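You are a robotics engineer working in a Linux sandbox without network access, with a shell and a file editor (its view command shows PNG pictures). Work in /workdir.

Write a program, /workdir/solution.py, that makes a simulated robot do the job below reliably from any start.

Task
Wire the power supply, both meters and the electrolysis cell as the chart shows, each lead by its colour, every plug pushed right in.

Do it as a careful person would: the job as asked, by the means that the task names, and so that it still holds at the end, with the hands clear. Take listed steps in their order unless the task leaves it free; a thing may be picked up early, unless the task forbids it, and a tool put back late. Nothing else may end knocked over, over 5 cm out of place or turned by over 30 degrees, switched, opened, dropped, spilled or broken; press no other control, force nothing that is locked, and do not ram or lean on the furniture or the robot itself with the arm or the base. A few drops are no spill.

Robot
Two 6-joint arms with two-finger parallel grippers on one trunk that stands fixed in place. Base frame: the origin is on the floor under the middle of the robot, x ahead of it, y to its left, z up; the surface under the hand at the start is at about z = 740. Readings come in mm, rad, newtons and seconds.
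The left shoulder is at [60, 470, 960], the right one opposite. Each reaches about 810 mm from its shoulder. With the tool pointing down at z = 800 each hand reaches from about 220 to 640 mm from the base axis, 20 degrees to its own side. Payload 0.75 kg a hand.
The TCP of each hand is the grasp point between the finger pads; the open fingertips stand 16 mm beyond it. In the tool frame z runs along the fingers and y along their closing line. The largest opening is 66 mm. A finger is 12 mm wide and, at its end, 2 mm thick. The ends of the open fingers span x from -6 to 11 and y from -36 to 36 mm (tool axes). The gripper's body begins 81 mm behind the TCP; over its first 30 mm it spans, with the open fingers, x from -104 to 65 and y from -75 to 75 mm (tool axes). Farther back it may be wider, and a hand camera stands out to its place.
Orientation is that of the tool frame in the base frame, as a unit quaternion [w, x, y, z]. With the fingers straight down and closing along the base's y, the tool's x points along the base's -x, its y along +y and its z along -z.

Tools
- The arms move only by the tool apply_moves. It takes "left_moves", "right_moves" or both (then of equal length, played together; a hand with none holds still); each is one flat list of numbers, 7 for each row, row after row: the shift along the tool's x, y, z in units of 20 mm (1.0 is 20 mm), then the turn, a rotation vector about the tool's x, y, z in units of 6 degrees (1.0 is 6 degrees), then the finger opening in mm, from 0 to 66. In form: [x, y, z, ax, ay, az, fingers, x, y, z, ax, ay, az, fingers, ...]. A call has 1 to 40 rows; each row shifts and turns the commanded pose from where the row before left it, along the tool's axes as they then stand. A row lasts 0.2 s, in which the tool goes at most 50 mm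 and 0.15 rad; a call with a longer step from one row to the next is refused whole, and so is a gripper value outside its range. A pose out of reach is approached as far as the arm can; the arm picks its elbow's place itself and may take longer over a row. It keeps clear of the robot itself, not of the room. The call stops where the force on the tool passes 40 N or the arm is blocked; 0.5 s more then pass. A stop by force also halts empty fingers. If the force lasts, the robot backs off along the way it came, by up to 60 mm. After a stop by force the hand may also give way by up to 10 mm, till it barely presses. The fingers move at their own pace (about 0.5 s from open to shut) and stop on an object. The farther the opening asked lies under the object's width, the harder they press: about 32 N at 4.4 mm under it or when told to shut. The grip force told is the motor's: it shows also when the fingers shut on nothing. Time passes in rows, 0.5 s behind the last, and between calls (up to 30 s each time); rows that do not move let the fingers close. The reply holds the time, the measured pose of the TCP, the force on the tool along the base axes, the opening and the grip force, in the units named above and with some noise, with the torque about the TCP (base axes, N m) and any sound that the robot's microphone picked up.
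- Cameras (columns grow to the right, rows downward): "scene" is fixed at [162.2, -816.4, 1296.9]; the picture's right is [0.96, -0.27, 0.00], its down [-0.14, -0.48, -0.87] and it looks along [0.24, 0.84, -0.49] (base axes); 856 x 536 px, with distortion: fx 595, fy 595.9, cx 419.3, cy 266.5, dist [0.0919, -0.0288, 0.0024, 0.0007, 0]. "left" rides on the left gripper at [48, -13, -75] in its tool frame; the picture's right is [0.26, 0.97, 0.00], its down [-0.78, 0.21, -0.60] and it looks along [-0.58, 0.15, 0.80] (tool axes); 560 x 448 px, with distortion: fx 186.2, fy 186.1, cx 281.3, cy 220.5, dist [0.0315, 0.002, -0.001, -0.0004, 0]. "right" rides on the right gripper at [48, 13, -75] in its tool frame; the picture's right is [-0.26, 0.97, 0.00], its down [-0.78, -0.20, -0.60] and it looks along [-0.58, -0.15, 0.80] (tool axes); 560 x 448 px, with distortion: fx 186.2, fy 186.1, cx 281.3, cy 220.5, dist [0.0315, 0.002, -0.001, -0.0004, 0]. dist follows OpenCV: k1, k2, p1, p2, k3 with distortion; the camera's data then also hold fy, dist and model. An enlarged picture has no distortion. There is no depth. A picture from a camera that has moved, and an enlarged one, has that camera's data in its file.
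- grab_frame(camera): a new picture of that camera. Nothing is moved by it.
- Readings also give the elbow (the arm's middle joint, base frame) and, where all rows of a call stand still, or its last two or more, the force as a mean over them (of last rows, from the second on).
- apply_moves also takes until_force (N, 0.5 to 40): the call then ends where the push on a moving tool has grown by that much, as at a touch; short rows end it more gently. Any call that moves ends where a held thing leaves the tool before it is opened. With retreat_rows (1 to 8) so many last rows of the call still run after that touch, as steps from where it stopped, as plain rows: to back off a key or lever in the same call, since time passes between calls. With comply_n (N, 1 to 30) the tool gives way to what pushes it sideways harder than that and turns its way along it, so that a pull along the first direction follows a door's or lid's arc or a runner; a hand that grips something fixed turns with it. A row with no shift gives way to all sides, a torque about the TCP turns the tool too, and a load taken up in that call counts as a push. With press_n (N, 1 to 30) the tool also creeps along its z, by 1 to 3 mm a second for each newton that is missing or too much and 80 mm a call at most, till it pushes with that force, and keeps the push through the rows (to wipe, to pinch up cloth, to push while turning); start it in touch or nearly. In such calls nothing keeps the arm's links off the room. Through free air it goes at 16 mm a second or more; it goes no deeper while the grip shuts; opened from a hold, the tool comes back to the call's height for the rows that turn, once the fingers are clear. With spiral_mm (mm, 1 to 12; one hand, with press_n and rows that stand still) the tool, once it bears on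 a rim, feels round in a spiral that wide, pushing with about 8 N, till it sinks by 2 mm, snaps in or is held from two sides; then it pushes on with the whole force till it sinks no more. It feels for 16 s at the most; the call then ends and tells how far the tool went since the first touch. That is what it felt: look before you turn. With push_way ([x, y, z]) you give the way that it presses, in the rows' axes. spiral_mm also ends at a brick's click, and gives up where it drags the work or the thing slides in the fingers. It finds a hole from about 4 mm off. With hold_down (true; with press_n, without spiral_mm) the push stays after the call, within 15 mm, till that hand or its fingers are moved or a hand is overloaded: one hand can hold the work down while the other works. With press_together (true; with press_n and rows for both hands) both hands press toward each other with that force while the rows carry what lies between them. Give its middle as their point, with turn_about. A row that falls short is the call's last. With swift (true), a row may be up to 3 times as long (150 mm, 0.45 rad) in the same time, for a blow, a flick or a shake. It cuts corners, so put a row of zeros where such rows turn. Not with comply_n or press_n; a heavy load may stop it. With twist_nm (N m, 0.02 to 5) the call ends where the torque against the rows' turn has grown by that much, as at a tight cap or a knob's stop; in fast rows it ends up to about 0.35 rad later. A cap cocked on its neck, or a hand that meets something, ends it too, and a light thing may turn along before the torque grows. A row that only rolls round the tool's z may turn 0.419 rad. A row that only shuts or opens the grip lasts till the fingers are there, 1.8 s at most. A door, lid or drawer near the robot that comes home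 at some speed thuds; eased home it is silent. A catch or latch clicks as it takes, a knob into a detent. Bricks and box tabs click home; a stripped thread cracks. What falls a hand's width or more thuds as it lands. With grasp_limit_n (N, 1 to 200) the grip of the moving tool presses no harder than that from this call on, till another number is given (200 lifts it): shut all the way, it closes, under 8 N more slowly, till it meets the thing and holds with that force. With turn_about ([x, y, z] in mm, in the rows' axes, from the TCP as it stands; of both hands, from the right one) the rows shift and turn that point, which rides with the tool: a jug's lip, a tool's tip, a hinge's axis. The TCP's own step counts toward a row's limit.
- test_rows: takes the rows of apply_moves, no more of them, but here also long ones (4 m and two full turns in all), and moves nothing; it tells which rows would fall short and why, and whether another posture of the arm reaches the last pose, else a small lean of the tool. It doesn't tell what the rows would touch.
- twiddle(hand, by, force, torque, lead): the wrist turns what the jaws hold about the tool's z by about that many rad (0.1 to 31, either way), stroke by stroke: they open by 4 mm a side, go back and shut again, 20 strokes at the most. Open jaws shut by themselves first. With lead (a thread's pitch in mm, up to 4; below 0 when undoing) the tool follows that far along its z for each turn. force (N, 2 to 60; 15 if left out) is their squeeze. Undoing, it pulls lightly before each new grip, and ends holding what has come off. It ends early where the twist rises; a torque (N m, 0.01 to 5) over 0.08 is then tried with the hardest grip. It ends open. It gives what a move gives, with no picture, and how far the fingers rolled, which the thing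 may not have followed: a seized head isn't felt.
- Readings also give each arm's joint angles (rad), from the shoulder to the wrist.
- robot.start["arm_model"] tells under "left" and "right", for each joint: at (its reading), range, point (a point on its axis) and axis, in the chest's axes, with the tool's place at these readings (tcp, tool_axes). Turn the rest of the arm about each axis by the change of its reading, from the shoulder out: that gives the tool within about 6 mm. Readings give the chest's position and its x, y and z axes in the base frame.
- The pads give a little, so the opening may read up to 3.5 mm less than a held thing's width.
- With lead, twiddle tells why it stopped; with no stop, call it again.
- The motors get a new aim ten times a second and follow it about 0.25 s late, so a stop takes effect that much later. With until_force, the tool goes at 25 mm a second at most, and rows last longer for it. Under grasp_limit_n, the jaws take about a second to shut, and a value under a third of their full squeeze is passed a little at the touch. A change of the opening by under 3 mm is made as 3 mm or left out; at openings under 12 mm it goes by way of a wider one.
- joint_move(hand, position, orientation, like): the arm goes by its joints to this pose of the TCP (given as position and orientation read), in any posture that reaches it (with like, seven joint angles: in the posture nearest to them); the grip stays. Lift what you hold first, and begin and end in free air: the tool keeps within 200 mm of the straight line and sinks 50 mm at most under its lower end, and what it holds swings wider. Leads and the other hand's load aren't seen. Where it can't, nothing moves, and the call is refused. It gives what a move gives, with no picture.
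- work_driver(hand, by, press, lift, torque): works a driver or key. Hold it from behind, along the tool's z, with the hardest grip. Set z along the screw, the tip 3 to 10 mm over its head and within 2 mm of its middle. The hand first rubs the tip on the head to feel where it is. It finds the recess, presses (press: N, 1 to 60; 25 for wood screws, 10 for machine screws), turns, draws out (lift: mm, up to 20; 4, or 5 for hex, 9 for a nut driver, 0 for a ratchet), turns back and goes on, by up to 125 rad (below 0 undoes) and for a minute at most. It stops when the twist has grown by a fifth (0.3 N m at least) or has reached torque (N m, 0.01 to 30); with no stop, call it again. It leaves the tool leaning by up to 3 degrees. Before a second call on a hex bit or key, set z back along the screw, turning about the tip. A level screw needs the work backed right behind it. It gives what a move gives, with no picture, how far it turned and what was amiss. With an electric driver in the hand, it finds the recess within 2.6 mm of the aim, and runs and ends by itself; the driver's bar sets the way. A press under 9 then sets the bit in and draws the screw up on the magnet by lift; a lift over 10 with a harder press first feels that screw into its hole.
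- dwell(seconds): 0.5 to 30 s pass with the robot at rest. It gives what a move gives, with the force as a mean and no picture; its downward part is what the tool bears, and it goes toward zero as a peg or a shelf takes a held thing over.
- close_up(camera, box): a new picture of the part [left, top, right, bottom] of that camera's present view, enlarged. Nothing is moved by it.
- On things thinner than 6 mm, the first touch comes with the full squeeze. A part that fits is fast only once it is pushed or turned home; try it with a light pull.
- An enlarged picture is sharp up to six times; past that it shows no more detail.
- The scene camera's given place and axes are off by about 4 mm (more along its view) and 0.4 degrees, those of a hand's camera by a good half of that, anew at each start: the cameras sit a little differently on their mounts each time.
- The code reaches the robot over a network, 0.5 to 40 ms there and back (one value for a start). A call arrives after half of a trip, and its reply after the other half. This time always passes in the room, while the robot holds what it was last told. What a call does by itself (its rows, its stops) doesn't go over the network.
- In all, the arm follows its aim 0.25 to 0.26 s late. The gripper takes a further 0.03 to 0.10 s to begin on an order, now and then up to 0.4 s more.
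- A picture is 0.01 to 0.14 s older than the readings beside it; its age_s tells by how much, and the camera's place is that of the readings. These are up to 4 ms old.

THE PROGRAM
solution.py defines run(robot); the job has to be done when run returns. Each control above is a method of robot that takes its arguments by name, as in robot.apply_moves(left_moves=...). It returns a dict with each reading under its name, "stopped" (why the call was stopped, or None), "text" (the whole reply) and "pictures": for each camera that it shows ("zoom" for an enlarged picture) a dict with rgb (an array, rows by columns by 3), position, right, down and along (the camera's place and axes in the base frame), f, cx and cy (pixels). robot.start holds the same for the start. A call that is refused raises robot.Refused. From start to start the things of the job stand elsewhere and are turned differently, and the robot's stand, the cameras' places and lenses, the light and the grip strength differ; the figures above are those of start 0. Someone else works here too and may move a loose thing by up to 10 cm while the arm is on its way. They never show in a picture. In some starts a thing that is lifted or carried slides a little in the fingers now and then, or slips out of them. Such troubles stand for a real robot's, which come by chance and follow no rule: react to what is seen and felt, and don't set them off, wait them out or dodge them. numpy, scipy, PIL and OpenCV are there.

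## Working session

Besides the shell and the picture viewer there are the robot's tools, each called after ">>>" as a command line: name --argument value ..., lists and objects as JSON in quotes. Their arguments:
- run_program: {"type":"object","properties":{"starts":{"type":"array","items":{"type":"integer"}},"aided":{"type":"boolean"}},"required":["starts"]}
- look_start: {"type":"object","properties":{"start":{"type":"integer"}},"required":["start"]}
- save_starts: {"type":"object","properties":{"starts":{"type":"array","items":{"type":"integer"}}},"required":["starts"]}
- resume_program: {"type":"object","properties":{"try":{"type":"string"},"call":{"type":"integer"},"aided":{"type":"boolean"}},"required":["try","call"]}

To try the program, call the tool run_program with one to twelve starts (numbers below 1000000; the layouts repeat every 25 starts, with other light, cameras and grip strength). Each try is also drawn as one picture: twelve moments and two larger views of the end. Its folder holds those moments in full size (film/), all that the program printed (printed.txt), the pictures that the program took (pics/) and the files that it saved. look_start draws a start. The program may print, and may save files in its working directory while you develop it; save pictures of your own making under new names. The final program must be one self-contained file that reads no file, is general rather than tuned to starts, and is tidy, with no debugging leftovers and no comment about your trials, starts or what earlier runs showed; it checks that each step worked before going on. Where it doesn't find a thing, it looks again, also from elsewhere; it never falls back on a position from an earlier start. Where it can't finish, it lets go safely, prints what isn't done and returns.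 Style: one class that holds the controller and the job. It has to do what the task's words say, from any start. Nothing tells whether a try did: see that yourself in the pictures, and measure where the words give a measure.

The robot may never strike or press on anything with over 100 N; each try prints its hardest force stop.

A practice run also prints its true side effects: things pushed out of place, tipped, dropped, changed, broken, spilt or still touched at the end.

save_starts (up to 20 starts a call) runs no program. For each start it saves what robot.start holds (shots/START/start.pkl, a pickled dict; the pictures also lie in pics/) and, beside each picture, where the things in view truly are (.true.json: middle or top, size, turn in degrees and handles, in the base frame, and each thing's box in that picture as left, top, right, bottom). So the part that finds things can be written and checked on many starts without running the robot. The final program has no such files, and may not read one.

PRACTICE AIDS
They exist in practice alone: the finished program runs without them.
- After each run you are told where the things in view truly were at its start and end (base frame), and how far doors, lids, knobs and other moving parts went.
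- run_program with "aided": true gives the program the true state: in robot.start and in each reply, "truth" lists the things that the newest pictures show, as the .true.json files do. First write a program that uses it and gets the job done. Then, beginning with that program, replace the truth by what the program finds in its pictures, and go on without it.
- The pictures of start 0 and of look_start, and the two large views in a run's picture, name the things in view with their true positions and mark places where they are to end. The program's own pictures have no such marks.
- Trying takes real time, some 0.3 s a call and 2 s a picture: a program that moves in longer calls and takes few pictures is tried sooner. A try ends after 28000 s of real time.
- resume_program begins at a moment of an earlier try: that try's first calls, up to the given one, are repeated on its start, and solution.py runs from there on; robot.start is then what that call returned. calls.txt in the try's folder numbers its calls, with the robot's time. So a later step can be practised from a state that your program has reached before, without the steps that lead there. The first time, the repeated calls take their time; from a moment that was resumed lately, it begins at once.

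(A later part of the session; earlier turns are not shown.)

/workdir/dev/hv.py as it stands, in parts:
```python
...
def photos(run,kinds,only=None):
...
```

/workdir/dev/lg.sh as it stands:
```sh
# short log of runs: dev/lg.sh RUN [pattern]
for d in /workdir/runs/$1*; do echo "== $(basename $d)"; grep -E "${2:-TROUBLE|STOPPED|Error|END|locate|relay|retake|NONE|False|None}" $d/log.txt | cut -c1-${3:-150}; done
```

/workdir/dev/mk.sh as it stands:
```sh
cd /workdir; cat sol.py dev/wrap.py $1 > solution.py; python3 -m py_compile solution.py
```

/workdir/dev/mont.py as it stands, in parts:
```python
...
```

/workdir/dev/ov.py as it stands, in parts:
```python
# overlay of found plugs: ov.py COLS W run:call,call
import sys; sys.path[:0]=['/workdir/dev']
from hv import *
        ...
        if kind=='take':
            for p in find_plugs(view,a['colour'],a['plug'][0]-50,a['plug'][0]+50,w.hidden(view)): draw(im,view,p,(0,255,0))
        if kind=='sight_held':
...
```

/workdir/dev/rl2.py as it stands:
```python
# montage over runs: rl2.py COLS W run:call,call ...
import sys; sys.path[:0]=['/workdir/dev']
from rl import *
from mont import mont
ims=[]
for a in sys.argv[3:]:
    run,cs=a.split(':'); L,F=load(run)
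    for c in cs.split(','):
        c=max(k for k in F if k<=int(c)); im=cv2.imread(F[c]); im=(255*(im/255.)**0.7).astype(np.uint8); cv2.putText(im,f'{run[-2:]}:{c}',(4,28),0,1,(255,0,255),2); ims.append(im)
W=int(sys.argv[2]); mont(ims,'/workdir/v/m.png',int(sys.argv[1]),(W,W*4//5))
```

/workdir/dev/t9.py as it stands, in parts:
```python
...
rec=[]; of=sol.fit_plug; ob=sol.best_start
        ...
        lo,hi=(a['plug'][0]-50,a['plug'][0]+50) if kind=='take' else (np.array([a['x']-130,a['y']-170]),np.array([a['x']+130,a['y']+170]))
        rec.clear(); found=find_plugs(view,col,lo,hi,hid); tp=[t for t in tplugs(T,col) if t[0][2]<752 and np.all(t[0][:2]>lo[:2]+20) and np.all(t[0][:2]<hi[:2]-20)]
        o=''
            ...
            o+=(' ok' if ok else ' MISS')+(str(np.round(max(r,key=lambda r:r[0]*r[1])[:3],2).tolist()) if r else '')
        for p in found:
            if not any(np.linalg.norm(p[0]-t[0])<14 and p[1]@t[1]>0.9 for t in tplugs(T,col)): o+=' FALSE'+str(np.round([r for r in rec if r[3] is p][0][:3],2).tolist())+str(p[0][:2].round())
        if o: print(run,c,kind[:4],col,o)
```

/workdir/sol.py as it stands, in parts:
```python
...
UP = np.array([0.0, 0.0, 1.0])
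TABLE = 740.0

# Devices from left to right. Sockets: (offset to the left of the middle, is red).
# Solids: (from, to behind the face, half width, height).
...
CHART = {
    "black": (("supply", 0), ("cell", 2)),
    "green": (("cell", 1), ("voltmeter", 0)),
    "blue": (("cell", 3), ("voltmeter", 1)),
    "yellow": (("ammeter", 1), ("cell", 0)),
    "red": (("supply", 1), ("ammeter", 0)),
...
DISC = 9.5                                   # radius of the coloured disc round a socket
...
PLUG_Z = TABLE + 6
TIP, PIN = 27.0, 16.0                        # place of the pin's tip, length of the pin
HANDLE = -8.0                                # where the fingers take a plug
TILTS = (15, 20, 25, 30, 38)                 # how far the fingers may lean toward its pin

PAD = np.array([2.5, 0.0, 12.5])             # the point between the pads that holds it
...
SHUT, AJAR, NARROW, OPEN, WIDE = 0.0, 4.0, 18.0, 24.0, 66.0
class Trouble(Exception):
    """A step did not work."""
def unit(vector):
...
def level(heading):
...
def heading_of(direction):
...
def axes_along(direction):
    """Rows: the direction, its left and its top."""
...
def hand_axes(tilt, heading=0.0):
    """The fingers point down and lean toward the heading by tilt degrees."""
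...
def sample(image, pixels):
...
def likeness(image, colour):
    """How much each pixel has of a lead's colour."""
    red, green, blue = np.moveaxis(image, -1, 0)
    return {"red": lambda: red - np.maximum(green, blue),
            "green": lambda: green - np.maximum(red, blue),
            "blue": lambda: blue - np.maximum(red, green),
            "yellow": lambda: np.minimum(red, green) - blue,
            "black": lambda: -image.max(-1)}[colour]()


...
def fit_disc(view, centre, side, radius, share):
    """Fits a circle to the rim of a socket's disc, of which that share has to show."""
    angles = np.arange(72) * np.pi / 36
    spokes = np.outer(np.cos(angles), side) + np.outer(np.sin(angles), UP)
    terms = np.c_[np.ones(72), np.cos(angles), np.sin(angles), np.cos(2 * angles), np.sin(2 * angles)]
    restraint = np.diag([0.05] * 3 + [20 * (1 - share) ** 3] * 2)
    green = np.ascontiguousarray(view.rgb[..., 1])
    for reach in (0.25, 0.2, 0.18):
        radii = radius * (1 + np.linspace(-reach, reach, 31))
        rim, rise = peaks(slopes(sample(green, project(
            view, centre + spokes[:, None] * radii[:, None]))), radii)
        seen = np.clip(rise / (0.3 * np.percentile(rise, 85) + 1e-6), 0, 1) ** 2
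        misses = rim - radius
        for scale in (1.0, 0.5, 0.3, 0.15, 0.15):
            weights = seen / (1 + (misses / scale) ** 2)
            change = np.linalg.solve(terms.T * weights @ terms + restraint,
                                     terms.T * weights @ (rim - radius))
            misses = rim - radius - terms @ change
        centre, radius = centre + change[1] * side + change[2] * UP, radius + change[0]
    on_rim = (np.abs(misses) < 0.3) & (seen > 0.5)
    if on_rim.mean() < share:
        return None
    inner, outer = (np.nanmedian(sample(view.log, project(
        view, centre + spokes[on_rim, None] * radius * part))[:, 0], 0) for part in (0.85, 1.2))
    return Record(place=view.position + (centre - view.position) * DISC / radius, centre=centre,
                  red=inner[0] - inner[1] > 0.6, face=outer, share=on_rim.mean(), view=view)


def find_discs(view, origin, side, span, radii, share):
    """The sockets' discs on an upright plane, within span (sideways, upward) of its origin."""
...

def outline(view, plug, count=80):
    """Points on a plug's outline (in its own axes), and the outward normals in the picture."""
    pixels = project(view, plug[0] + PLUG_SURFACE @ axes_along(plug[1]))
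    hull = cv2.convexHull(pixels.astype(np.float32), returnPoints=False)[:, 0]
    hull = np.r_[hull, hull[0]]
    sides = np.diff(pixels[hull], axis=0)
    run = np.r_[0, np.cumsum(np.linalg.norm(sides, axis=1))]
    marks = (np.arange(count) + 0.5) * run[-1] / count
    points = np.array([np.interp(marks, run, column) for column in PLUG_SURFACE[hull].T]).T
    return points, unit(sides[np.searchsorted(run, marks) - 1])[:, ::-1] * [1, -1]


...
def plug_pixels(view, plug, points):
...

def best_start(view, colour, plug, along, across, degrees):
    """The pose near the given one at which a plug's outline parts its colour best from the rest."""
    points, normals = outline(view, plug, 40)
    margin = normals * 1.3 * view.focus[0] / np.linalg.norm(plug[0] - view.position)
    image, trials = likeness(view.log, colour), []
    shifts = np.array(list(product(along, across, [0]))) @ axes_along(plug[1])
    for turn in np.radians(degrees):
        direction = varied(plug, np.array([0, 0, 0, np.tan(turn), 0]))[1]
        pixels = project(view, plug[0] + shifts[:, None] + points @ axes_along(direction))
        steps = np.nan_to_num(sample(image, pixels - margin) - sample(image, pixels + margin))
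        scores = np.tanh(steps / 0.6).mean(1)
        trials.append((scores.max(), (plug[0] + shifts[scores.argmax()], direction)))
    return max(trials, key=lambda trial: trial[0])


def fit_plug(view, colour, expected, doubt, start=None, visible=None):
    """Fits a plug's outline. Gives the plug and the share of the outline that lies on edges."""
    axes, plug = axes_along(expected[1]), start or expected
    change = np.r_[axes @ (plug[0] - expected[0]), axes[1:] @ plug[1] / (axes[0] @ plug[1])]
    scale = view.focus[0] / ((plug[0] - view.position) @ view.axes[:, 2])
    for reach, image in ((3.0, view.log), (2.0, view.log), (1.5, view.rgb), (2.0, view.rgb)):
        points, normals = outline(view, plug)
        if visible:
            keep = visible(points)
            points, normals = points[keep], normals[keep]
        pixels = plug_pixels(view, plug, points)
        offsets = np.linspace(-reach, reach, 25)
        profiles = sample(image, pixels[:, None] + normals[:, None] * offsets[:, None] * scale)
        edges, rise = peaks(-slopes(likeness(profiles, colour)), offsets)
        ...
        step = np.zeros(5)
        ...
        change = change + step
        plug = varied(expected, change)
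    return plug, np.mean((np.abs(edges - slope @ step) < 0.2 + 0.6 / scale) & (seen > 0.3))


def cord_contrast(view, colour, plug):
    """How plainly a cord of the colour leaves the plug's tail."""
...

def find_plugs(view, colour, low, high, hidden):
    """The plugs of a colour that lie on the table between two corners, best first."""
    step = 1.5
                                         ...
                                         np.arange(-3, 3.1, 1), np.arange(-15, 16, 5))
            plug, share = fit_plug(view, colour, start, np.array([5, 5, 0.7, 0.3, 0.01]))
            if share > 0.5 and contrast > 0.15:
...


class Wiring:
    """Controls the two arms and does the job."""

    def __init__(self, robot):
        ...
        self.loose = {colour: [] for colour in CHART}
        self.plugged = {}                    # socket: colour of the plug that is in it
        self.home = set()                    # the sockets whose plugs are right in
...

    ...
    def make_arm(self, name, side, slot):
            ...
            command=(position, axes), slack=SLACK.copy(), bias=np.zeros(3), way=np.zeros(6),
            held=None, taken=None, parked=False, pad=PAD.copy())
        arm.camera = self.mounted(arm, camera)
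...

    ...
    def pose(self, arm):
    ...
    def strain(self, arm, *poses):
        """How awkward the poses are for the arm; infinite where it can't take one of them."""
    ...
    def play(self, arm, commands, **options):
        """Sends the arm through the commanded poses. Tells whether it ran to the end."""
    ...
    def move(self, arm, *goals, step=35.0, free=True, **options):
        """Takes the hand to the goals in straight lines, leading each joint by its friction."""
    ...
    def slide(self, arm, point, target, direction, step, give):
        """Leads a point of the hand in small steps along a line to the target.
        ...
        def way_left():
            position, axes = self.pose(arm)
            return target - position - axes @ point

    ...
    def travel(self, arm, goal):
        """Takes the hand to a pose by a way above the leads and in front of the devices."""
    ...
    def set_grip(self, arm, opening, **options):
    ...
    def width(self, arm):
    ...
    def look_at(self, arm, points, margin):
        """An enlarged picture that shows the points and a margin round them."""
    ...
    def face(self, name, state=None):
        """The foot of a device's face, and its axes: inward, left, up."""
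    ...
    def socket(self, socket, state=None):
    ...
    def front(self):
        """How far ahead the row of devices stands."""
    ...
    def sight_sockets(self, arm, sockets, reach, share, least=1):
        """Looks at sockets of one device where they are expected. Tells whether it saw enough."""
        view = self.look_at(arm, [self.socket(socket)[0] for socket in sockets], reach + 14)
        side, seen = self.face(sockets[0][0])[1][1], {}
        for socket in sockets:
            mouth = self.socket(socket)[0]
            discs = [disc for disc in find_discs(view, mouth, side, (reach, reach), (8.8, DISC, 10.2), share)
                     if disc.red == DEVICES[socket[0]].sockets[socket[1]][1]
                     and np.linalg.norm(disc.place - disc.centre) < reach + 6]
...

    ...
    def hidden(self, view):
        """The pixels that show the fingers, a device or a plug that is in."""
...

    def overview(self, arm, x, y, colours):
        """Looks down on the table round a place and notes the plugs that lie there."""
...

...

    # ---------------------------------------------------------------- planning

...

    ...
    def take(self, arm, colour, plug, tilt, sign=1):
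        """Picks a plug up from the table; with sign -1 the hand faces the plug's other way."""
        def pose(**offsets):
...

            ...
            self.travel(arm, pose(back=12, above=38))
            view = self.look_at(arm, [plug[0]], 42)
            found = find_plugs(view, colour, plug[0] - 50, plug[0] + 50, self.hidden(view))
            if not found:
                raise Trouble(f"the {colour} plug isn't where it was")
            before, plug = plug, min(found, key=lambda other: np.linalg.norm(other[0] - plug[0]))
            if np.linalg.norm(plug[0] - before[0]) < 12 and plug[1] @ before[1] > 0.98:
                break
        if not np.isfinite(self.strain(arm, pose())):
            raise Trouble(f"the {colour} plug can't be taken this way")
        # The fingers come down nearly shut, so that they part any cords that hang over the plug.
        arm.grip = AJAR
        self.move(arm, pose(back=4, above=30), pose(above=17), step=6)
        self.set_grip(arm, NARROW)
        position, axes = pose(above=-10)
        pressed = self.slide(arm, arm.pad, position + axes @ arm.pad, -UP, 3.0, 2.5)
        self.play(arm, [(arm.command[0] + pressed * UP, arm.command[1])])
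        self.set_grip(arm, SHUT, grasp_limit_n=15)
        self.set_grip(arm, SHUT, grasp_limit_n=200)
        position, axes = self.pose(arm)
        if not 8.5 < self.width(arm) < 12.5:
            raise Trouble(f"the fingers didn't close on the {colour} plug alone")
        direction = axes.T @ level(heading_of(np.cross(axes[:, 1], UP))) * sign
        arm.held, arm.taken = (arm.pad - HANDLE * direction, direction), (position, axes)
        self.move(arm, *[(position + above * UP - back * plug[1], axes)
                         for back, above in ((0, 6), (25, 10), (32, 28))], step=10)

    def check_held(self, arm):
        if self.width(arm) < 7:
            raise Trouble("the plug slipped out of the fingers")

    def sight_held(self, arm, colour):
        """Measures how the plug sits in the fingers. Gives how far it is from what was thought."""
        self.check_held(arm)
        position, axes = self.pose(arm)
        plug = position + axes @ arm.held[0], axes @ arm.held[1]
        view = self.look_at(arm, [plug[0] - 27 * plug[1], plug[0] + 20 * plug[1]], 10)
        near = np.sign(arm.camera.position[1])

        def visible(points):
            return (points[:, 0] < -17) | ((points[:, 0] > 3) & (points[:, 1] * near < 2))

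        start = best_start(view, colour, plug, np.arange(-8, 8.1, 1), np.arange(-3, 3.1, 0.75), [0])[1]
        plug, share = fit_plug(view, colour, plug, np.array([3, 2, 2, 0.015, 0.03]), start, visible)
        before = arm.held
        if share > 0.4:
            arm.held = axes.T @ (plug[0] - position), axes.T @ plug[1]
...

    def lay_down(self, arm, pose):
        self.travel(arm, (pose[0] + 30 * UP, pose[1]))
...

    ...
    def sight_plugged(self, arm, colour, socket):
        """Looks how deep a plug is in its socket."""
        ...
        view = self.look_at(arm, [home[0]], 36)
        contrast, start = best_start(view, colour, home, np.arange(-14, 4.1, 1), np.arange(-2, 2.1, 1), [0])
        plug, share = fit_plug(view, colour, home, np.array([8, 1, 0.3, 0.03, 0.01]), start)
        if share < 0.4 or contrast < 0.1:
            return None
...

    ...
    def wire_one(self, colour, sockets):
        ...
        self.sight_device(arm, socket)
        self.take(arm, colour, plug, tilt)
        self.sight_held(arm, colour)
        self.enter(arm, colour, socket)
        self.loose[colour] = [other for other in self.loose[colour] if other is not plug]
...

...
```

```bash
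cd /workdir && cp sol.py dev/sol_018.py && cat > dev/ed.py <<'E'
s=None
def load(f):
    global s,name; name=f; s=open(f).read()
def save(): open(name,'w').write(s)
def rep(a,b,n=1):
    global s
    assert s.count(a)>=1,a
    s=s.replace(a,b) if n==0 else s.replace(a,b,n)
def between(a,b,new):
    global s
    i=s.index(a); j=s.index(b,i); s=s[:i]+new+s[j:]
E
python3 - <<'E'
import sys; sys.path[:0]=['/workdir/dev']
from ed import *
load('sol.py')
rep('''np.minimum(red, green) - blue,''','''np.minimum(red, green) - blue - np.abs(red - green),''')
rep('''    restraint = np.diag([0.05] * 3 + [20 * (1 - share) ** 3] * 2)
''','''    restraint, given = np.diag(np.array([30, 0, 0, 20, 20]) * (1 - share) ** 3 + 0.05), radius
''')
rep('''                                     terms.T * weights @ (rim - radius))''','''                                     terms.T * weights @ (rim - radius) + restraint[0] * (given - radius))''')
rep('''            discs = [disc for disc in find_discs(view, mouth, side, (reach, reach), (8.8, DISC, 10.2), share)
                     if disc.red''','''            discs = [disc for disc in find_discs(view, mouth, side, (reach, reach), radii, share)
                     if disc.red''')
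rep('''        side, seen = self.face(sockets[0][0])[1][1], {}
''','''        side, seen = self.face(sockets[0][0])[1][1], {}
        radii = (8.8, DISC, 10.2) if reach > 10 else (DISC,)
''')
rep('''def find_plugs(view, colour, low, high, hidden):
    """The plugs of a colour that lie on the table between two corners, best first."""''','''def colour_of(view, plug):
    """The colour of a plug that lies on the table, judged against the table beside it."""
    body, table = (np.nanmedian(sample(view.log, plug_pixels(view, plug, np.array(
        [list(product(np.arange(-14.0, 9, 2), asides, [0]))])))[0], 0) for asides in ((-3, 0, 3), (-18, -14, 14, 18)))
    hue = max(("red", "yellow", "green", "blue"), key=lambda colour: likeness(body - table, colour))
    if likeness(body - table, hue) > 0.35:
        return hue
    return "black" if likeness(body - table, "black") > 0.45 else None


def find_plugs(view, colour, low, high, hidden):
    """The plugs of a colour on the table between two corners, as (quality, plug), best first."""''')
between('''            plug, share = fit_plug(view, colour, start, np.array([5, 5, 0.7''','''class Wiring:''','''            if contrast > 0.3:
                plug, share = fit_plug(view, colour, start, np.array([5, 5, 0.3, 0.3, 0.01]))
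                if share > 0.3 and colour_of(view, plug) == colour:
                    found.append((share * contrast * (0.3 + 0.7 * cord_contrast(view, colour, plug)), plug))
    return distinct(found)


def distinct(sightings):
    """The best of each group of sightings that show the same plug, best first."""
    kept = []
    for quality, plug in sorted(sightings, key=lambda sighting: -sighting[0]):
        if all(np.linalg.norm(axes_along(other[1]) @ (plug[0] - other[0]) / [30, 10, 20]) > 1
               for _, other in kept):
            kept.append((quality, plug))
    return kept


''')
rep('''    return plug, np.mean((np.abs(edges - slope @ step) < 0.2 + 0.6 / scale) & (seen > 0.3))''',
'''    misses, tolerance = edges - slope @ step, 0.25 + 0.6 / scale
    shadow = (colour == "black") & (misses > 0) & (misses < 2)
    return plug, np.mean(np.maximum(np.abs(misses) < tolerance, 0.5 * shadow) * (seen > 0.3))''')
between('''    def overview(''','''    # ---------------------------------------------------------------- planning''','''    def overview(self, x, y, colour):
        """Looks down on the table round a place. Gives the sightings of plugs of that colour."""
        arm = self.arms[int(y < 0)]
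        self.travel(arm, (np.array([x - 80, y, TABLE + 230]), hand_axes(15)))
        view = self.look_at(arm, [[x + dx, y + dy, PLUG_Z] for dx, dy in product((-110, 110), (-150, 150))], 10)
        low, high = np.clip([[x - 130, y - 170], [x + 130, y + 170]], *WORKSPACE)
        return [(quality * 0.3 ** sum(np.linalg.norm(plug[0] - ghost) < 20 for ghost in self.ghosts[colour]), plug)
                for quality, plug in find_plugs(view, colour, low, high, self.hidden(view))]

    def search(self, colour, sockets):
        """Looks for as many loose plugs of a colour as there are open sockets."""
        mouths = [self.socket(socket)[0] for socket in sockets]
        likely = [plug[0][1] for plug in self.loose[colour]] or [mouth[1] for mouth in mouths]
        if np.ptp(likely) < 180:
            likely = [np.mean(likely)]
        others = sorted(range(-400, 501, 150), key=lambda y: min(abs(y - near) for near in likely))
        sightings = []
        for back, y in [*product([105], likely + others), *product([170], others)]:
            sightings = distinct(sightings + self.overview(self.front() - back, y, colour))[:len(sockets)]
            if sum(quality > SURE for quality, _ in sightings) == len(sockets):
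                break
        if not sightings:
            raise Trouble(f"no loose {colour} plug is to be seen")
        self.loose[colour] = [plug for quality, plug in sightings if quality > 0.3 * sightings[0][0]]
        return self.loose[colour]

''')
rep('''        self.plugged = {}     ''','''        self.ghosts = {colour: [] for colour in CHART}   # where a closer look showed no plug
        self.plugged = {}     ''')
rep('''TABLE = 740.0
''','''TABLE = 740.0
WORKSPACE = (250, -570), (620, 580)          # corners of the table's part where plugs can lie
''')
rep('''TILTS = (15''','''SURE = 0.3                                   # quality of a sighting that leaves no doubt
TILTS = (15''')
between('''            if not found:
                raise Trouble(f"the {colour} plug isn't where it was")''','''    def check_held(''','''            if not found:
                self.ghosts[colour].append(plug[0])
                raise Trouble(f"the {colour} plug isn't where it was")
            before, plug = plug, min(found, key=lambda other: np.linalg.norm(other[1][0] - plug[0]))[1]
            if np.linalg.norm(plug[0] - before[0]) < 12 and plug[1] @ before[1] > 0.98:
                break
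        if not np.isfinite(self.strain(arm, pose())):
            raise Trouble(f"the {colour} plug can't be taken this way")
        # The fingers come down nearly shut, so that they part any cords that hang over the plug.
        unsure = 0.0 if arm.holds else 5.0
        arm.grip = AJAR
        self.move(arm, pose(back=4, above=32), pose(above=18 + unsure), step=6)
        for opening in (NARROW + unsure + 3 * (colour == "black"), OPEN + 6):
            self.set_grip(arm, opening)
            position, axes = pose(above=-10)
            pressed = self.slide(arm, arm.pad, position + axes @ arm.pad, -UP, 3.0, 2.5)
            if (self.pose(arm)[0] - pose()[0])[2] < 4 + unsure:
                break
            self.move(arm, pose(above=20 + unsure), step=4, free=False)
        else:
            raise Trouble(f"something is in the fingers' way at the {colour} plug")
        self.play(arm, [(arm.command[0] + pressed * UP, arm.command[1])])
        self.grip_plug(arm)
        position, axes = self.pose(arm)
        direction = axes.T @ level(heading_of(np.cross(axes[:, 1], UP))) * sign
        arm.held, arm.taken = (arm.pad - HANDLE * direction, direction), (position, axes)
        self.move(arm, *[(position + above * UP - back * plug[1], axes)
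                         for back, above in ((0, 6), (25, 10), (32, 28))], step=10)
        if self.sight_held(arm, colour):
            middle, direction = arm.held
            arm.holds.append(middle + (PAD - middle) @ direction * direction)
            arm.pad = PAD + np.clip(np.median(arm.holds, 0) - PAD, -6, 6)

    def grip_plug(self, arm):
        self.set_grip(arm, SHUT, grasp_limit_n=15)
        self.set_grip(arm, SHUT, grasp_limit_n=200)
        if not 8.5 < self.width(arm) < 12.5:
            raise Trouble("the fingers didn't close on the plug alone")

''')
between('''        self.set_grip(arm, SHUT, grasp_limit_n=15)
        self.set_grip(arm, SHUT, grasp_limit_n=200)
        if not 8.5 < self.width(arm) < 12.5:
            raise Trouble("the fingers didn't close on the plug alone")
        position, axes = self.pose(arm)
        return''','''        position, axes = self.pose(arm)
        return axes.T @ (plug[0] + shift''','''        self.grip_plug(arm)
''')
rep('''parked=False, pad=PAD.copy())''','''parked=False, pad=PAD, holds=[])''')
rep('''        self.take(arm, colour, plug, tilt)
        self.sight_held(arm, colour)
''','''        self.take(arm, colour, plug, tilt)
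''')
between('''        before = arm.held
        if share > 0.4:''','''    def lay_down(''','''        if share < 0.4:
            return 0.0
        before, arm.held = arm.held, (axes.T @ (plug[0] - position), axes.T @ plug[1])
        return np.linalg.norm(arm.held[0] - before[0]) + 80 * np.linalg.norm(arm.held[1] - before[1])

''')
rep('''def best_start(view, colour, plug, along, across, degrees):''','''def best_start(view, colour, plug, along, across, degrees, visible=None):''')
rep('''    points, normals = outline(view, plug, 40)
''','''    points, normals = outline(view, plug, 40, visible)
''')
rep('''        points, normals = outline(view, plug)
        if visible:
            keep = visible(points)
            points, normals = points[keep], normals[keep]
''','''        points, normals = outline(view, plug, 80, visible)
''')
rep('''def outline(view, plug, count=80):''','''def outline(view, plug, count, visible=None):''')
rep('''    return points, unit(sides[np.searchsorted(run, marks) - 1])[:, ::-1] * [1, -1]''','''    normals = unit(sides[np.searchsorted(run, marks) - 1])[:, ::-1] * [1, -1]
    keep = visible(points) if visible else slice(None)
    return points[keep], normals[keep]''')
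between('''        contrast, start = best_start(view, colour, home''','''        if share < 0.4 or''','''
        def visible(points):
            return points[:, 0] < (-4 if colour == "black" else TIP)

        contrast, start = best_start(view, colour, home, np.arange(-14, 2.1, 1), np.arange(-2, 2.1, 1), [0], visible)
        plug, share = fit_plug(view, colour, home, np.array([8, 1, 0.3, 0.03, 0.01]), start, visible)
''')
save()
load('dev/ov.py'); rep("for p in find_plugs","for _,p in find_plugs"); save()
load('dev/t9.py'); rep("found=find_plugs(view,col,lo,hi,hid);","found=[p for q,p in find_plugs(view,col,lo,hi,hid)]; rec[:]=[r for r in rec if len(r)>1];"); save()
load('dev/wrap.py'); rep("""change {arm.held[0]-b[0]} {np.degrees(np.cross(b[1],arm.held[1]))}\"""","""change {arm.held[0]-b[0]} {np.degrees(np.cross(b[1],arm.held[1]))} pad {arm.pad}\""""); save()
E
python3 dev/t9.py black,red,green,blue,yellow 018s0 018s14 | grep -E "MISS|FALSE" | cut -c1-140
cat > dev/t12.py <<'E'
import sys; sys.path[:0]=['/workdir/dev']
from hv import *
np.set_printoptions(precision=2)
D=[];o=[]
for run in sys.argv[1:]:
  for c,kind,a,w,arm,view,T in photos(run,('sight_sockets','sight_plugged')):
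    w.look_at=lambda *a:view
    if kind=='sight_plugged':
        w.sight_device=lambda *a:None; d=w.sight_plugged(arm,a['colour'],a['socket']); o.append(f"{a['colour'][:3]}{c}:{d and round(d,1)}"); continue
    if a['reach']>10: continue
    got={}; w.absorb=lambda arm,d:got.update(d)
    if not w.sight_sockets(arm,a['sockets'],a['reach'],a['share']): print(run,c,'NONE',a['reach']); continue
    d=list(got.values())[0]; D.append([a['reach'],*(d.centre-w.socket(a['sockets'][0])[0])[1:],np.linalg.norm(d.place-d.centre),d.share])
D=np.array(D)
for r in np.unique(D[:,0]): v=D[D[:,0]==r,1:]; print(r,len(v),v.mean(0),'sd',v.std(0),'max',np.abs(v).max(0))
print(' '.join(o))
E
python3 dev/t12.py 018s0 018s14
```

```text
018s0 29 over black  FALSE[0.37, 0.4, 0.0][388. 186.]
018s0 29 over red  ok[0.88, 0.92, 1.0] ok[0.86, 0.94, 1.0] FALSE[0.36, 0.32, 0.32][409. 228.]
018s0 32 over blue  FALSE[0.34, 0.31, 0.0][428. -19.]
018s0 37 take black  MISS[0.72, 0.8, 0.52]
018s0 108 over black  ok[0.88, 0.96, 0.99] FALSE[0.44, 0.51, 0.0][ 514. -116.]
018s0 108 over blue  ok[0.61, 0.94, 0.9] FALSE[0.33, 0.71, 0.03][ 451. -388.]
018s0 114 over blue  ok[0.6, 0.9, 0.9] FALSE[0.34, 0.72, 0.03][ 449. -389.]
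018s0 118 take black  MISS[0.69, 0.64, 0.0] FALSE[0.75, 0.52, 0.08][ 444. -203.]
018s0 163 over black  FALSE[0.35, 0.44, 0.0][ 498. -136.]
018s0 163 over blue  MISS FALSE[0.37, 0.31, 0.0][429.   3.]
018s0 165 over black  FALSE[0.38, 0.48, 0.46][332. -51.]
018s0 165 over blue  FALSE[0.35, 0.31, 0.0][431.   3.]
018s0 170 over black  FALSE[0.41, 0.42, 1.0][382. -99.]
018s0 170 over blue  FALSE[0.37, 0.31, 0.02][445. 112.]
018s0 173 over black  FALSE[0.47, 0.49, 0.01][ 512. -488.] FALSE[0.41, 0.5, 0.01][ 513. -378.]
018s0 176 over black  FALSE[0.33, 0.32, 0.0][362. 267.]
018s0 180 over black  FALSE[0.38, 0.58, 0.96][353. 249.]
018s0 184 over black  FALSE[0.38, 0.45, 0.82][354. 247.]
018s0 186 over black  FALSE[0.43, 0.42, 0.99][374. -95.]
018s0 186 over blue  FALSE[0.33, 0.34, 0.0][433.  89.] FALSE[0.35, 0.31, 0.0][424. -14.]
018s0 188 over black  FALSE[0.5, 0.49, 0.31][300. 590.] FALSE[0.41, 0.39, 0.19][368. 590.]
018s0 193 over blue  FALSE[0.37, 0.31, 0.0][434.  82.]
018s0 244 over blue  MISS
018s0 295 over green  FALSE[0.4, 0.46, 0.06][ 481. -283.]
018s0 348 over black  FALSE[0.48, 0.52, 0.0][ 523. -387.]
018s0 400 over black  FALSE[0.41, 0.35, 0.99][ 375. -104.]
018s0 400 over blue  FALSE[0.37, 0.31, 0.0][441. 112.]
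018s0 450 over black  FALSE[0.38, 0.45, 0.74][345. 190.]
018s0 450 over yellow  ok[0.89, 0.79, 0.99] FALSE[0.32, 0.44, 0.97][353.   2.]
018s0 572 over black  FALSE[0.38, 0.39, 0.99][348. 254.]
018s0 572 over red  ok[0.87, 0.95, 1.0] FALSE[0.38, 0.32, 0.97][349. 263.]
018s14 29 over black  MISS[0.55, 0.68, 0.98] FALSE[0.58, 0.71, 0.07][399. 175.] FALSE[0.31, 0.39, 0.53][366. 179.]
018s14 29 over red  ok[0.85, 0.95, 1.0] ok[0.83, 0.89, 0.99] FALSE[0.32, 0.32, 0.32][407. 227.]
018s14 32 over black  ok[0.81, 0.84, 0.95] FALSE[0.37, 0.46, 0.0][ 513. -269.] FALSE[0.35, 0.46, 0.0][514.  13.]
018s14 37 take black  MISS[0.82, 0.73, 0.61]
018s14 107 over black  ok[0.89, 0.98, 0.99] FALSE[0.46, 0.47, 0.0][ 509. -390.]
018s14 122 over black  ok[0.89, 0.98, 0.99] FALSE[0.37, 0.42, 0.98][ 326. -187.] FALSE[0.4, 0.47, 0.0][ 504. -299.]
018s14 171 over black  FALSE[0.41, 0.35, 0.99][ 335. -106.] FALSE[0.39, 0.36, 0.21][320. -67.]
018s14 171 over blue  MISS FALSE[0.34, 0.31, 0.01][460. -28.]
018s14 220 over black  FALSE[0.38, 0.49, 0.04][ 519. -162.]
018s14 220 over red  FALSE[0.33, 0.31, 0.0][ 450. -292.]
018s14 220 over blue  MISS
018s14 220 over yellow  FALSE[0.74, 0.7, 0.17][455. -16.]
018s14 269 over black  FALSE[0.49, 0.52, 0.02][ 511. -285.] FALSE[0.45, 0.44, 0.02][ 518. -168.]
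018s14 269 over red  FALSE[0.41, 0.41, 0.02][ 451. -263.]
018s14 323 over black  FALSE[0.48, 0.51, 0.01][ 514. -359.] FALSE[0.45, 0.48, 0.0][ 515. -250.]
018s14 323 over blue  MISS[0.45, 0.45, 0.0] FALSE[0.49, 0.46, 0.27][ 463. -251.]
018s14 325 over black  FALSE[0.48, 0.5, 0.0][ 513. -333.]
018s14 380 over blue  FALSE[0.35, 0.32, 0.0][441.  70.]
018s14 467 over yellow  ok[0.85, 0.57, 0.99] FALSE[0.35, 0.32, 0.56][351.  -4.]
018s14 543 over black  FALSE[0.35, 0.48, 0.0][357. 239.]
018s14 596 over black  FALSE[0.49, 0.55, 0.51][360. 251.]
018s14 677 over black  FALSE[0.37, 0.52, 0.96][388. 238.] FALSE[0.36, 0.31, 0.81][352. 214.]
018s14 677 over red  FALSE[0.33, 0.4, 0.89][529. 220.] FALSE[0.35, 0.35, 0.99][419. 241.]
018s14 685 over black  FALSE[0.39, 0.48, 0.54][388. 239.] FALSE[0.37, 0.37, 0.46][358. 222.]
018s14 687 over red  FALSE[0.4, 0.36, 0.76][527. 231.]
018s14 692 over black  FALSE[0.4, 0.48, 0.0][ 520. -346.]
018s14 695 over black  FALSE[0.39, 0.39, 0.15][321. 583.] FALSE[0.36, 0.38, 0.12][450. 579.]
018s14 698 over black  FALSE[0.39, 0.47, 0.0][ 515. -492.]
018s14 700 over black  FALSE[0.4, 0.5, 0.0][456. -75.]
018s14 703 over black  FALSE[0.38, 0.41, 0.99][355. 220.] FALSE[0.42, 0.57, 0.44][387. 239.]
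018s14 703 over red  FALSE[0.36, 0.32, 0.98][411. 239.]
018s14 705 over black  FALSE[0.36, 0.31, 0.27][374. 232.]
018s14 713 over black  FALSE[0.41, 0.48, 0.09][298. 582.] FALSE[0.43, 0.46, 0.0][303. 663.]
018s14 713 over blue  FALSE[0.3, 0.38, 0.66][261. 589.]
018s14 713 over yellow  FALSE[0.32, 0.44, 0.0][243. 616.]
018s14 722 over black  FALSE[0.48, 0.51, 0.0][ 515. -364.] FALSE[0.36, 0.49, 0.0][ 523. -245.]
018s14 722 over green  FALSE[0.32, 0.36, 0.98][ 407. -131.]
018s14 724 over black  FALSE[0.43, 0.52, 0.0][ 519. -332.]
018s14 726 over black  FALSE[0.33, 0.41, 0.0][ 523. -487.]
018s14 726 over green  FALSE[0.35, 0.71, 0.24][ 530. -254.]
018s14 733 over black  FALSE[0.34, 0.36, 0.43][374. 234.]
018s14 733 over red  FALSE[0.39, 0.41, 0.94][529. 231.]
018s14 735 over black  FALSE[0.38, 0.51, 0.52][390. 239.] FALSE[0.32, 0.51, 0.13][522. 261.] FALSE[0.37, 0.34, 0.0][362. 228.]
018s14 735 over red  FALSE[0.36, 0.52, 0.98][535. 214.]
018s14 737 over black  FALSE[0.46, 0.47, 0.3][303. 583.]
018s14 740 over black  FALSE[0.43, 0.47, 0.0][ 454. -346.]
018s14 744 over black  FALSE[0.38, 0.49, 0.0][456. -75.]
018s14 749 over black  FALSE[0.35, 0.41, 0.1][378. 235.]
018s14 749 over red  FALSE[0.42, 0.34, 0.9][417. 243.]
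018s14 751 over black  FALSE[0.39, 0.54, 0.53][387. 239.] FALSE[0.37, 0.38, 0.99][352. 216.]
018s14 753 over black  FALSE[0.46, 0.46, 0.01][304. 665.]
018s14 753 over blue  FALSE[0.33, 0.32, 0.1][253. 618.]
018s14 753 over yellow  FALSE[0.33, 0.45, 0.11][242. 602.]
018s14 755 over black  FALSE[0.37, 0.35, 0.99][360. 221.]
018s14 755 over red  FALSE[0.36, 0.38, 0.99][417. 241.]
018s14 760 over black  FALSE[0.4, 0.46, 0.0][ 521. -193.]
018s14 763 over black  FALSE[0.38, 0.49, 0.58][388. 239.] FALSE[0.38, 0.39, 0.31][359. 222.]
018s14 765 over red  FALSE[0.42, 0.31, 0.96][415. 244.] FALSE[0.37, 0.49, 0.09][524. 232.]
018s14 770 over black  FALSE[0.48, 0.52, 0.0][ 516. -332.]
018s14 773 over black  FALSE[0.49, 0.48, 0.27][304. 583.]
018s14 781 over black  FALSE[0.4, 0.6, 0.5][387. 239.] FALSE[0.37, 0.41, 0.99][355. 220.]
018s14 783 over red  FALSE[0.42, 0.42, 0.97][418. 243.]
018s14 791 over black  FALSE[0.44, 0.43, 0.01][304. 663.]
018s14 791 over yellow  FALSE[0.3, 0.4, 0.08][243. 602.]
3.0 23 [-0.04  0.16  0.13  0.51] sd [0.23 0.23 0.12 0.05] max [0.43 0.49 0.42 0.62]
5.0 26 [-0.01 -0.17  0.35  0.65] sd [0.45 0.41 0.29 0.06] max [1.42 1.75 1.42 0.76]
6.0 23 [ 0.16 -0.04  0.13  0.47] sd [0.45 0.27 0.1  0.02] max [1.08 0.5  0.47 0.54]
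10.0 20 [-0.   -0.35  0.62  0.8 ] sd [0.91 0.7  0.51 0.1 ] max [1.96 1.66 2.34 1.  ]
bla86:8.3 bla105:16.1 bla161:16.6 gre242:15.9 gre293:16.1 blu346:16.3 blu397:16.0 yel447:16.4 yel498:15.8 red550:9.9 red570:16.2 red621:16.0 blu625:15.7 gre628:15.6 blu631:15.8 gre634:15.7 yel637:16.2 yel641:15.5 red644:15.6 red647:16.2 bla650:16.5 bla86:9.7 bla104:17.0 bla169:16.1 gre218:14.9 gre267:15.3 blu321:16.4 blu377:15.4 yel464:14.7 yel541:15.6 red594:16.1 red643:15.5 blu647:15.8 gre650:15.5 blu653:14.7 bla656:16.0 gre659:15.5 yel662:16.0 yel666:15.3 red669:15.3 red672:16.5 bla675:16.7
```

```bash
cd /workdir && python3 - <<'E'
import sys; sys.path[:0]=['/workdir/dev']
from ed import *
load('sol.py')
between('''    if likeness(body - table, hue) > 0.35:''','''def find_plugs(''','''    if likeness(body - table, "black") > 0.45 and likeness(body - table, hue) < 0.6:
        return "black"
    return hue if likeness(body - table, hue) > 0.35 else None


''')
between('''            view = self.look_at(arm, [plug[0]], 42)''','''            if not found:''','''            corners = np.array(list(product((-52, 32), (-35, 35), [0])))
            view = self.look_at(arm, plug[0] + corners @ axes_along(plug[1]), 3)
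            found = find_plugs(view, colour, plug[0] - 50, plug[0] + 50, self.hidden(view), 0.45)
''')
rep('def find_plugs(view, colour, low, high, hidden):','def find_plugs(view, colour, low, high, hidden, least_contrast):')
rep('if contrast > 0.3:','if contrast > least_contrast:')
rep('find_plugs(view, colour, low, high, self.hidden(view))]','find_plugs(view, colour, low, high, self.hidden(view), 0.38)]')
save()
load('dev/ov.py'); rep("w.hidden(view))","w.hidden(view),.45)"); save()
load('dev/t9.py'); rep("lo,hi,hid)","lo,hi,hid,.45 if kind=='take' else .38)")
rep("found=[p for q,p in","found=[p for q,p in Q")
rep("found=[p for q,p in Q find_plugs(view,col,lo,hi,hid,.45 if kind=='take' else .38)];","Q=find_plugs(view,col,lo,hi,hid,.45 if kind=='take' else .38); found=[p for q,p in Q];")
rep("for p in found:\n            if not any","for q,p in Q:\n            if (q>.24 or kind=='take') and not any")
save()
E
python3 dev/t9.py black 018s0 018s14 | grep -E "MISS|FALSE" | cut -c1-140 | head; sh dev/mk.sh
```

```text
018s0 118 take black  MISS[0.69, 0.64, 0.0] FALSE[0.75, 0.52, 0.08][ 444. -203.]
018s14 126 take black  ok[0.77, 0.63, 0.3] FALSE[0.45, 0.44, 0.0][ 456. -252.]
018s14 720 take black  FALSE[0.49, 0.46, 0.0][ 383. -317.]
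```

>>> run_program --starts '[11,17,19,21]' --aided true

```text
start 11: the program ran to its end; ended at 514 s after 405 calls; force stops 2, the hardest at 40 N; side effects: el cell is still touched; picture: runs/019_start11/film.png
truly, at the start (base frame, mm): red lead middle [367.0, 287.0, 743.0]; red plug middle [423.0, 380.0, 746.0], turned -58.0 degrees; red plug middle [475.0, 295.0, 746.0], turned -58.0 degrees; yellow lead middle [387.0, 69.0, 743.0]; yellow plug middle [437.0, 162.0, 746.0], turned -55.0 degrees; yellow plug middle [497.0, 84.0, 746.0], turned -58.0 degrees; black lead middle [353.0, 27.0, 742.0]; black plug middle [514.0, 213.0, 746.0], turned -93.0 degrees; black plug middle [486.0, -176.0, 746.0], turned -93.0 degrees; green lead middle [377.0, -37.0, 743.0]; green plug middle [480.0, 12.0, 746.0], turned -91.0 degrees; green plug middle [475.0, -94.0, 746.0], turned -94.0 degrees; blue lead middle [327.0, -210.0, 744.0]; blue plug middle [411.0, -145.0, 746.0], turned -83.0 degrees; blue plug middle [432.0, -245.0, 746.0], turned -80.0 degrees; voltmeter middle [631.0, -227.0, 801.0], turned -86.0 degrees
truly, at the end (base frame, mm): red lead middle [367.0, 287.0, 743.0]; red plug middle [423.0, 380.0, 746.0], turned -58.0 degrees; red plug middle [475.0, 295.0, 746.0], turned -58.0 degrees; yellow lead middle [395.0, 75.0, 743.0]; yellow plug middle [449.0, 172.0, 746.0], turned -55.0 degrees; yellow plug middle [499.0, 86.0, 746.0], turned -54.0 degrees; black lead middle [441.0, 28.0, 783.0]; black plug middle [562.0, 323.0, 775.0], turned -83.0 degrees; black plug middle [459.0, -144.0, 775.0], turned -74.0 degrees; green lead middle [410.0, -194.0, 748.0]; green plug middle [445.0, -94.0, 775.0], turned -74.0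 degrees; green plug middle [548.0, -219.0, 746.0], turned -79.0 degrees; blue lead middle [380.0, -119.0, 773.0]; blue plug middle [458.0, -157.0, 752.0], turned -160.0 degrees; blue plug middle [416.0, -224.0, 746.0], turned -142.0 degrees; voltmeter middle [641.0, -237.0, 801.0], turned -85.0 degrees
A step failed: something is in the fingers' way at the black plug.
A step failed: something is in the fingers' way at the green plug.
A step failed: the green plug is out of its socket.
A step failed: something is in the fingers' way at the green plug.
A step failed: something is in the fingers' way at the green plug.
CRASH

start 17: the program ran to its end; ended at 887 s after 658 calls; force stops 2, the hardest at 58 N; side effects: el black lead is still touched; picture: runs/019_start17/film.png
truly, at the start (base frame, mm): red lead middle [365.0, 502.0, 743.0]; red plug middle [473.0, 515.0, 746.0], turned -111.0 degrees; red plug middle [438.0, 421.0, 746.0], turned -111.0 degrees; yellow lead middle [340.0, 269.0, 743.0]; yellow plug middle [448.0, 253.0, 746.0], turned -125.0 degrees; yellow plug middle [390.0, 172.0, 746.0], turned -126.0 degrees; black lead middle [318.0, 145.0, 742.0]; black plug middle [468.0, 339.0, 746.0], turned -91.0 degrees; black plug middle [464.0, -51.0, 746.0], turned -91.0 degrees; green lead middle [360.0, 154.0, 743.0]; green plug middle [462.0, 206.0, 746.0], turned -92.0 degrees; green plug middle [459.0, 96.0, 746.0], turned -91.0 degrees; blue lead middle [374.0, -159.0, 743.0]; blue plug middle [467.0, -104.0, 746.0], turned -87.0 degrees; blue plug middle [473.0, -204.0, 746.0], turned -87.0 degrees; ammeter middle [574.0, 242.0, 801.0], turned -91.0 degrees
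truly, at the end (base frame, mm): red lead middle [365.0, 502.0, 743.0]; red plug middle [473.0, 515.0, 746.0], turned -111.0 degrees; red plug middle [438.0, 421.0, 746.0], turned -111.0 degrees; yellow lead middle [404.0, 171.0, 767.0]; yellow plug middle [525.0, 229.0, 775.0], turned -90.0 degrees; yellow plug middle [437.0, 43.0, 753.0], turned -138.0 degrees; black lead middle [384.0, 235.0, 752.0]; black plug middle [524.0, 447.0, 775.0], turned -91.0 degrees; black plug middle [523.0, 35.0, 775.0], turned -94.0 degrees; green lead middle [437.0, -5.0, 768.0]; green plug middle [524.0, 86.0, 775.0], turned -90.0 degrees; green plug middle [524.0, -116.0, 775.0], turned -91.0 degrees; blue lead middle [434.0, -85.0, 758.0]; blue plug middle [522.0, -6.0, 775.0], turned -90.0 degrees; blue plug middle [524.0, -164.0, 775.0], turned -91.0 degrees; electrolysis cell middle [595.0, 60.0, 814.0], turned -91.0 degrees
A step failed: something is in the fingers' way at the black plug.
A step failed: the blue plug isn't where it was.
A step failed: the blue plug isn't where it was.
A step failed: the right arm was stopped.
A step failed: the right arm was stopped.
CRASH

start 19: the program ran to its end; ended at 721 s after 609 calls; force stops 0; side effects: el black lead is still touched; picture: runs/019_start19/film.png
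truly, at the start (base frame, mm): red lead middle [349.0, 314.0, 743.0]; red plug middle [444.0, 366.0, 746.0], turned -89.0 degrees; red plug middle [446.0, 266.0, 746.0], turned -89.0 degrees; yellow lead middle [308.0, 39.0, 743.0]; yellow plug middle [413.0, 65.0, 746.0], turned -103.0 degrees; yellow plug middle [390.0, -32.0, 746.0], turned -104.0 degrees; black lead middle [269.0, 15.0, 724.0]; black plug middle [418.0, 208.0, 746.0], turned -85.0 degrees; black plug middle [416.0, -177.0, 746.0], turned -95.0 degrees; green lead middle [371.0, -59.0, 743.0]; green plug middle [472.0, -5.0, 746.0], turned -91.0 degrees; green plug middle [471.0, -115.0, 746.0], turned -91.0 degrees; blue lead middle [355.0, -329.0, 743.0]; blue plug middle [433.0, -253.0, 746.0], turned -73.0 degrees; blue plug middle [462.0, -349.0, 746.0], turned -73.0 degrees; ammeter middle [595.0, 137.0, 801.0], turned -90.0 degrees
truly, at the end (base frame, mm): red lead middle [349.0, 314.0, 743.0]; red plug middle [444.0, 366.0, 746.0], turned -89.0 degrees; red plug middle [446.0, 266.0, 746.0], turned -89.0 degrees; yellow lead middle [402.0, 50.0, 752.0]; yellow plug middle [525.0, 113.0, 775.0], turned -90.0 degrees; yellow plug middle [414.0, -95.0, 747.0], turned -156.0 degrees; black lead middle [380.0, 134.0, 751.0]; black plug middle [521.0, 344.0, 775.0], turned -93.0 degrees; black plug middle [525.0, -79.0, 775.0], turned -90.0 degrees; green lead middle [436.0, -115.0, 754.0]; green plug middle [525.0, -27.0, 775.0], turned -90.0 degrees; green plug middle [525.0, -219.0, 775.0], turned -90.0 degrees; blue lead middle [434.0, -194.0, 758.0]; blue plug middle [525.0, -119.0, 775.0], turned -90.0 degrees; blue plug middle [525.0, -267.0, 775.0], turned -90.0 degrees; electrolysis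 cell middle [596.0, -53.0, 814.0], turned -90.0 degrees
A step failed: something is in the fingers' way at the green plug.
A step failed: something is in the fingers' way at the yellow plug.
A step failed: something is in the fingers' way at the yellow plug.
A step failed: something is in the fingers' way at the yellow plug.
A step failed: something is in the fingers' way at the yellow plug.
CRASH

start 21: the program ran to its end; ended at 820 s after 721 calls; force stops 0; side effects: none; picture: runs/019_start21/film.png
truly, at the start (base frame, mm): red lead middle [357.0, 427.0, 743.0]; red plug middle [443.0, 493.0, 746.0], turned -80.0 degrees; red plug middle [460.0, 395.0, 746.0], turned -80.0 degrees; yellow lead middle [271.0, 127.0, 745.0]; yellow plug middle [346.0, 202.0, 746.0], turned -73.0 degrees; yellow plug middle [380.0, 112.0, 746.0], turned -73.0 degrees; black lead middle [286.0, 145.0, 742.0]; black plug middle [442.0, 335.0, 746.0], turned -92.0 degrees; black plug middle [431.0, -55.0, 746.0], turned -92.0 degrees; green lead middle [382.0, 142.0, 743.0]; green plug middle [481.0, 198.0, 746.0], turned -89.0 degrees; green plug middle [483.0, 88.0, 746.0], turned -89.0 degrees; blue lead middle [299.0, -110.0, 743.0]; blue plug middle [407.0, -105.0, 746.0], turned -115.0 degrees; blue plug middle [365.0, -196.0, 746.0], turned -115.0 degrees; power supply middle [587.0, 419.0, 796.0], turned -89.0 degrees
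truly, at the end (base frame, mm): red lead middle [435.0, 341.0, 758.0]; red plug middle [525.0, 398.0, 775.0], turned -90.0 degrees; red plug middle [525.0, 262.0, 775.0], turned -91.0 degrees; yellow lead middle [430.0, 164.0, 758.0]; yellow plug middle [525.0, 213.0, 775.0], turned -90.0 degrees; yellow plug middle [525.0, 113.0, 775.0], turned -90.0 degrees; black lead middle [386.0, 194.0, 749.0]; black plug middle [525.0, 442.0, 775.0], turned -90.0 degrees; black plug middle [525.0, 21.0, 775.0], turned -90.0 degrees; green lead middle [436.0, -14.0, 757.0]; green plug middle [525.0, 73.0, 775.0], turned -90.0 degrees; green plug middle [524.0, -119.0, 775.0], turned -91.0 degrees; blue lead middle [433.0, -93.0, 760.0]; blue plug middle [525.0, -19.0, 775.0], turned -90.0 degrees; blue plug middle [524.0, -167.0, 775.0], turned -90.0 degrees; power supply middle [596.0, 420.0, 796.0], turned -90.0 degrees
A step failed: something is in the fingers' way at the green plug.
A step failed: something is in the fingers' way at the green plug.
```

```bash
cd /workdir; sh dev/lg.sh 019 | cut -c1-130 | head -70
```

```text
== 019_start11
[47] TROUBLE something is in the fingers' way at the black plug
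[106 134s] push ('supply', 0) calls 12 snapped False
[121 150s] retake left ('supply', 0)
   STOPPED 179 stopped in row 5 (right hand): the arm was blocked; the commanded pose is n
   STOPPED 180 stopped in row 6 (right hand): the arm was blocked; the commanded pose is n
[209] TROUBLE something is in the fingers' way at the green plug
[356 452s] push ('voltmeter', 0) calls 9 snapped False
[361 456s] sight_plugged green ('voltmeter', 0) depth None true [555.0, -199.0, 746.0] h-6 p0
[361] TROUBLE the green plug is out of its socket
   STOPPED 369 stopped in row 1 (right hand): the force on the tool passed its limit at 40
[375] TROUBLE something is in the fingers' way at the green plug
   STOPPED 387 stopped in row 1 (right hand): the force on the tool passed its limit at 40
[390] TROUBLE something is in the fingers' way at the green plug
[405] TROUBLE something is in the fingers' way at the green plug
    (_EXP or Wiring.run)(w); _P('END',len(w.home),'calls',r.n,'real',round(_tm.time()-t))
    if _TRUTH['n']>=_MAXT: raise RuntimeError('too many troubles')
RuntimeError: too many troubles
== 019_start17
[83 100s] push ('supply', 0) calls 11 snapped False
[98 116s] retake left ('supply', 0)
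[122] TROUBLE something is in the fingers' way at the black plug
[341] TROUBLE the blue plug isn't where it was
[382 461s] plan_relay right tilt 25 sign -1 [ 377.2 -104.3  746. ] h-110.2 p-0.0
[385] TROUBLE the blue plug isn't where it was
   STOPPED 432 stopped in row 28 (right hand): the force on the tool passed its limit at 5
[432] TROUBLE the right arm was stopped
   STOPPED 479 stopped in row 29 (right hand): the force on the tool passed its limit at 4
[479] TROUBLE the right arm was stopped
[616 838s] push ('ammeter', 1) calls 6 snapped False
[631 854s] retake left ('ammeter', 1)
[658] TROUBLE the plug slipped out of the fingers
    (_EXP or Wiring.run)(w); _P('END',len(w.home),'calls',r.n,'real',round(_tm.time()-t))
    if _TRUTH['n']>=_MAXT: raise RuntimeError('too many troubles')
RuntimeError: too many troubles
== 019_start19
[83 100s] push ('supply', 0) calls 10 snapped False
[98 117s] retake left ('supply', 0)
   STOPPED 155 stopped in row 5 (right hand): the arm was blocked; the commanded pose is n
   STOPPED 156 stopped in row 5 (right hand): the arm was blocked; the commanded pose is n
[157 183s] push ('cell', 2) calls 9 snapped False
[172 199s] retake right ('cell', 2)
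[196] TROUBLE something is in the fingers' way at the green plug
   STOPPED 240 stopped in row 5 (right hand): the arm was blocked; the commanded pose is n
[293 326s] push ('voltmeter', 0) calls 6 snapped False
[308 341s] retake right ('voltmeter', 0)
[369 406s] push ('voltmeter', 1) calls 9 snapped False
[384 422s] retake right ('voltmeter', 1)
   STOPPED 439 stopped in row 5 (right hand): the arm was blocked; the commanded pose is n
[440 483s] push ('cell', 3) calls 8 snapped False
[455 497s] retake right ('cell', 3)
[533] TROUBLE something is in the fingers' way at the yellow plug
[550] TROUBLE something is in the fingers' way at the yellow plug
[570] TROUBLE something is in the fingers' way at the yellow plug
[592] TROUBLE something is in the fingers' way at the yellow plug
[609] TROUBLE something is in the fingers' way at the yellow plug
    (_EXP or Wiring.run)(w); _P('END',len(w.home),'calls',r.n,'real',round(_tm.time()-t))
    if _TRUTH['n']>=_MAXT: raise RuntimeError('too many troubles')
RuntimeError: too many troubles
== 019_start21
[81 100s] push ('supply', 0) calls 11 snapped False
[96 116s] retake left ('supply', 0)
[231] TROUBLE something is in the fingers' way at the green plug
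[248] TROUBLE something is in the fingers' way at the green plug
   STOPPED 513 stopped in row 5 (left hand): the arm was blocked; the commanded pose is no
[514 588s] push ('cell', 0) calls 9 snapped False
[530 604s] retake left ('cell', 0)
[588 667s] push ('supply', 1) calls 9 snapped False
[603 683s] retake left ('supply', 1)
[664 750s] push ('ammeter', 0) calls 9 snapped False
```

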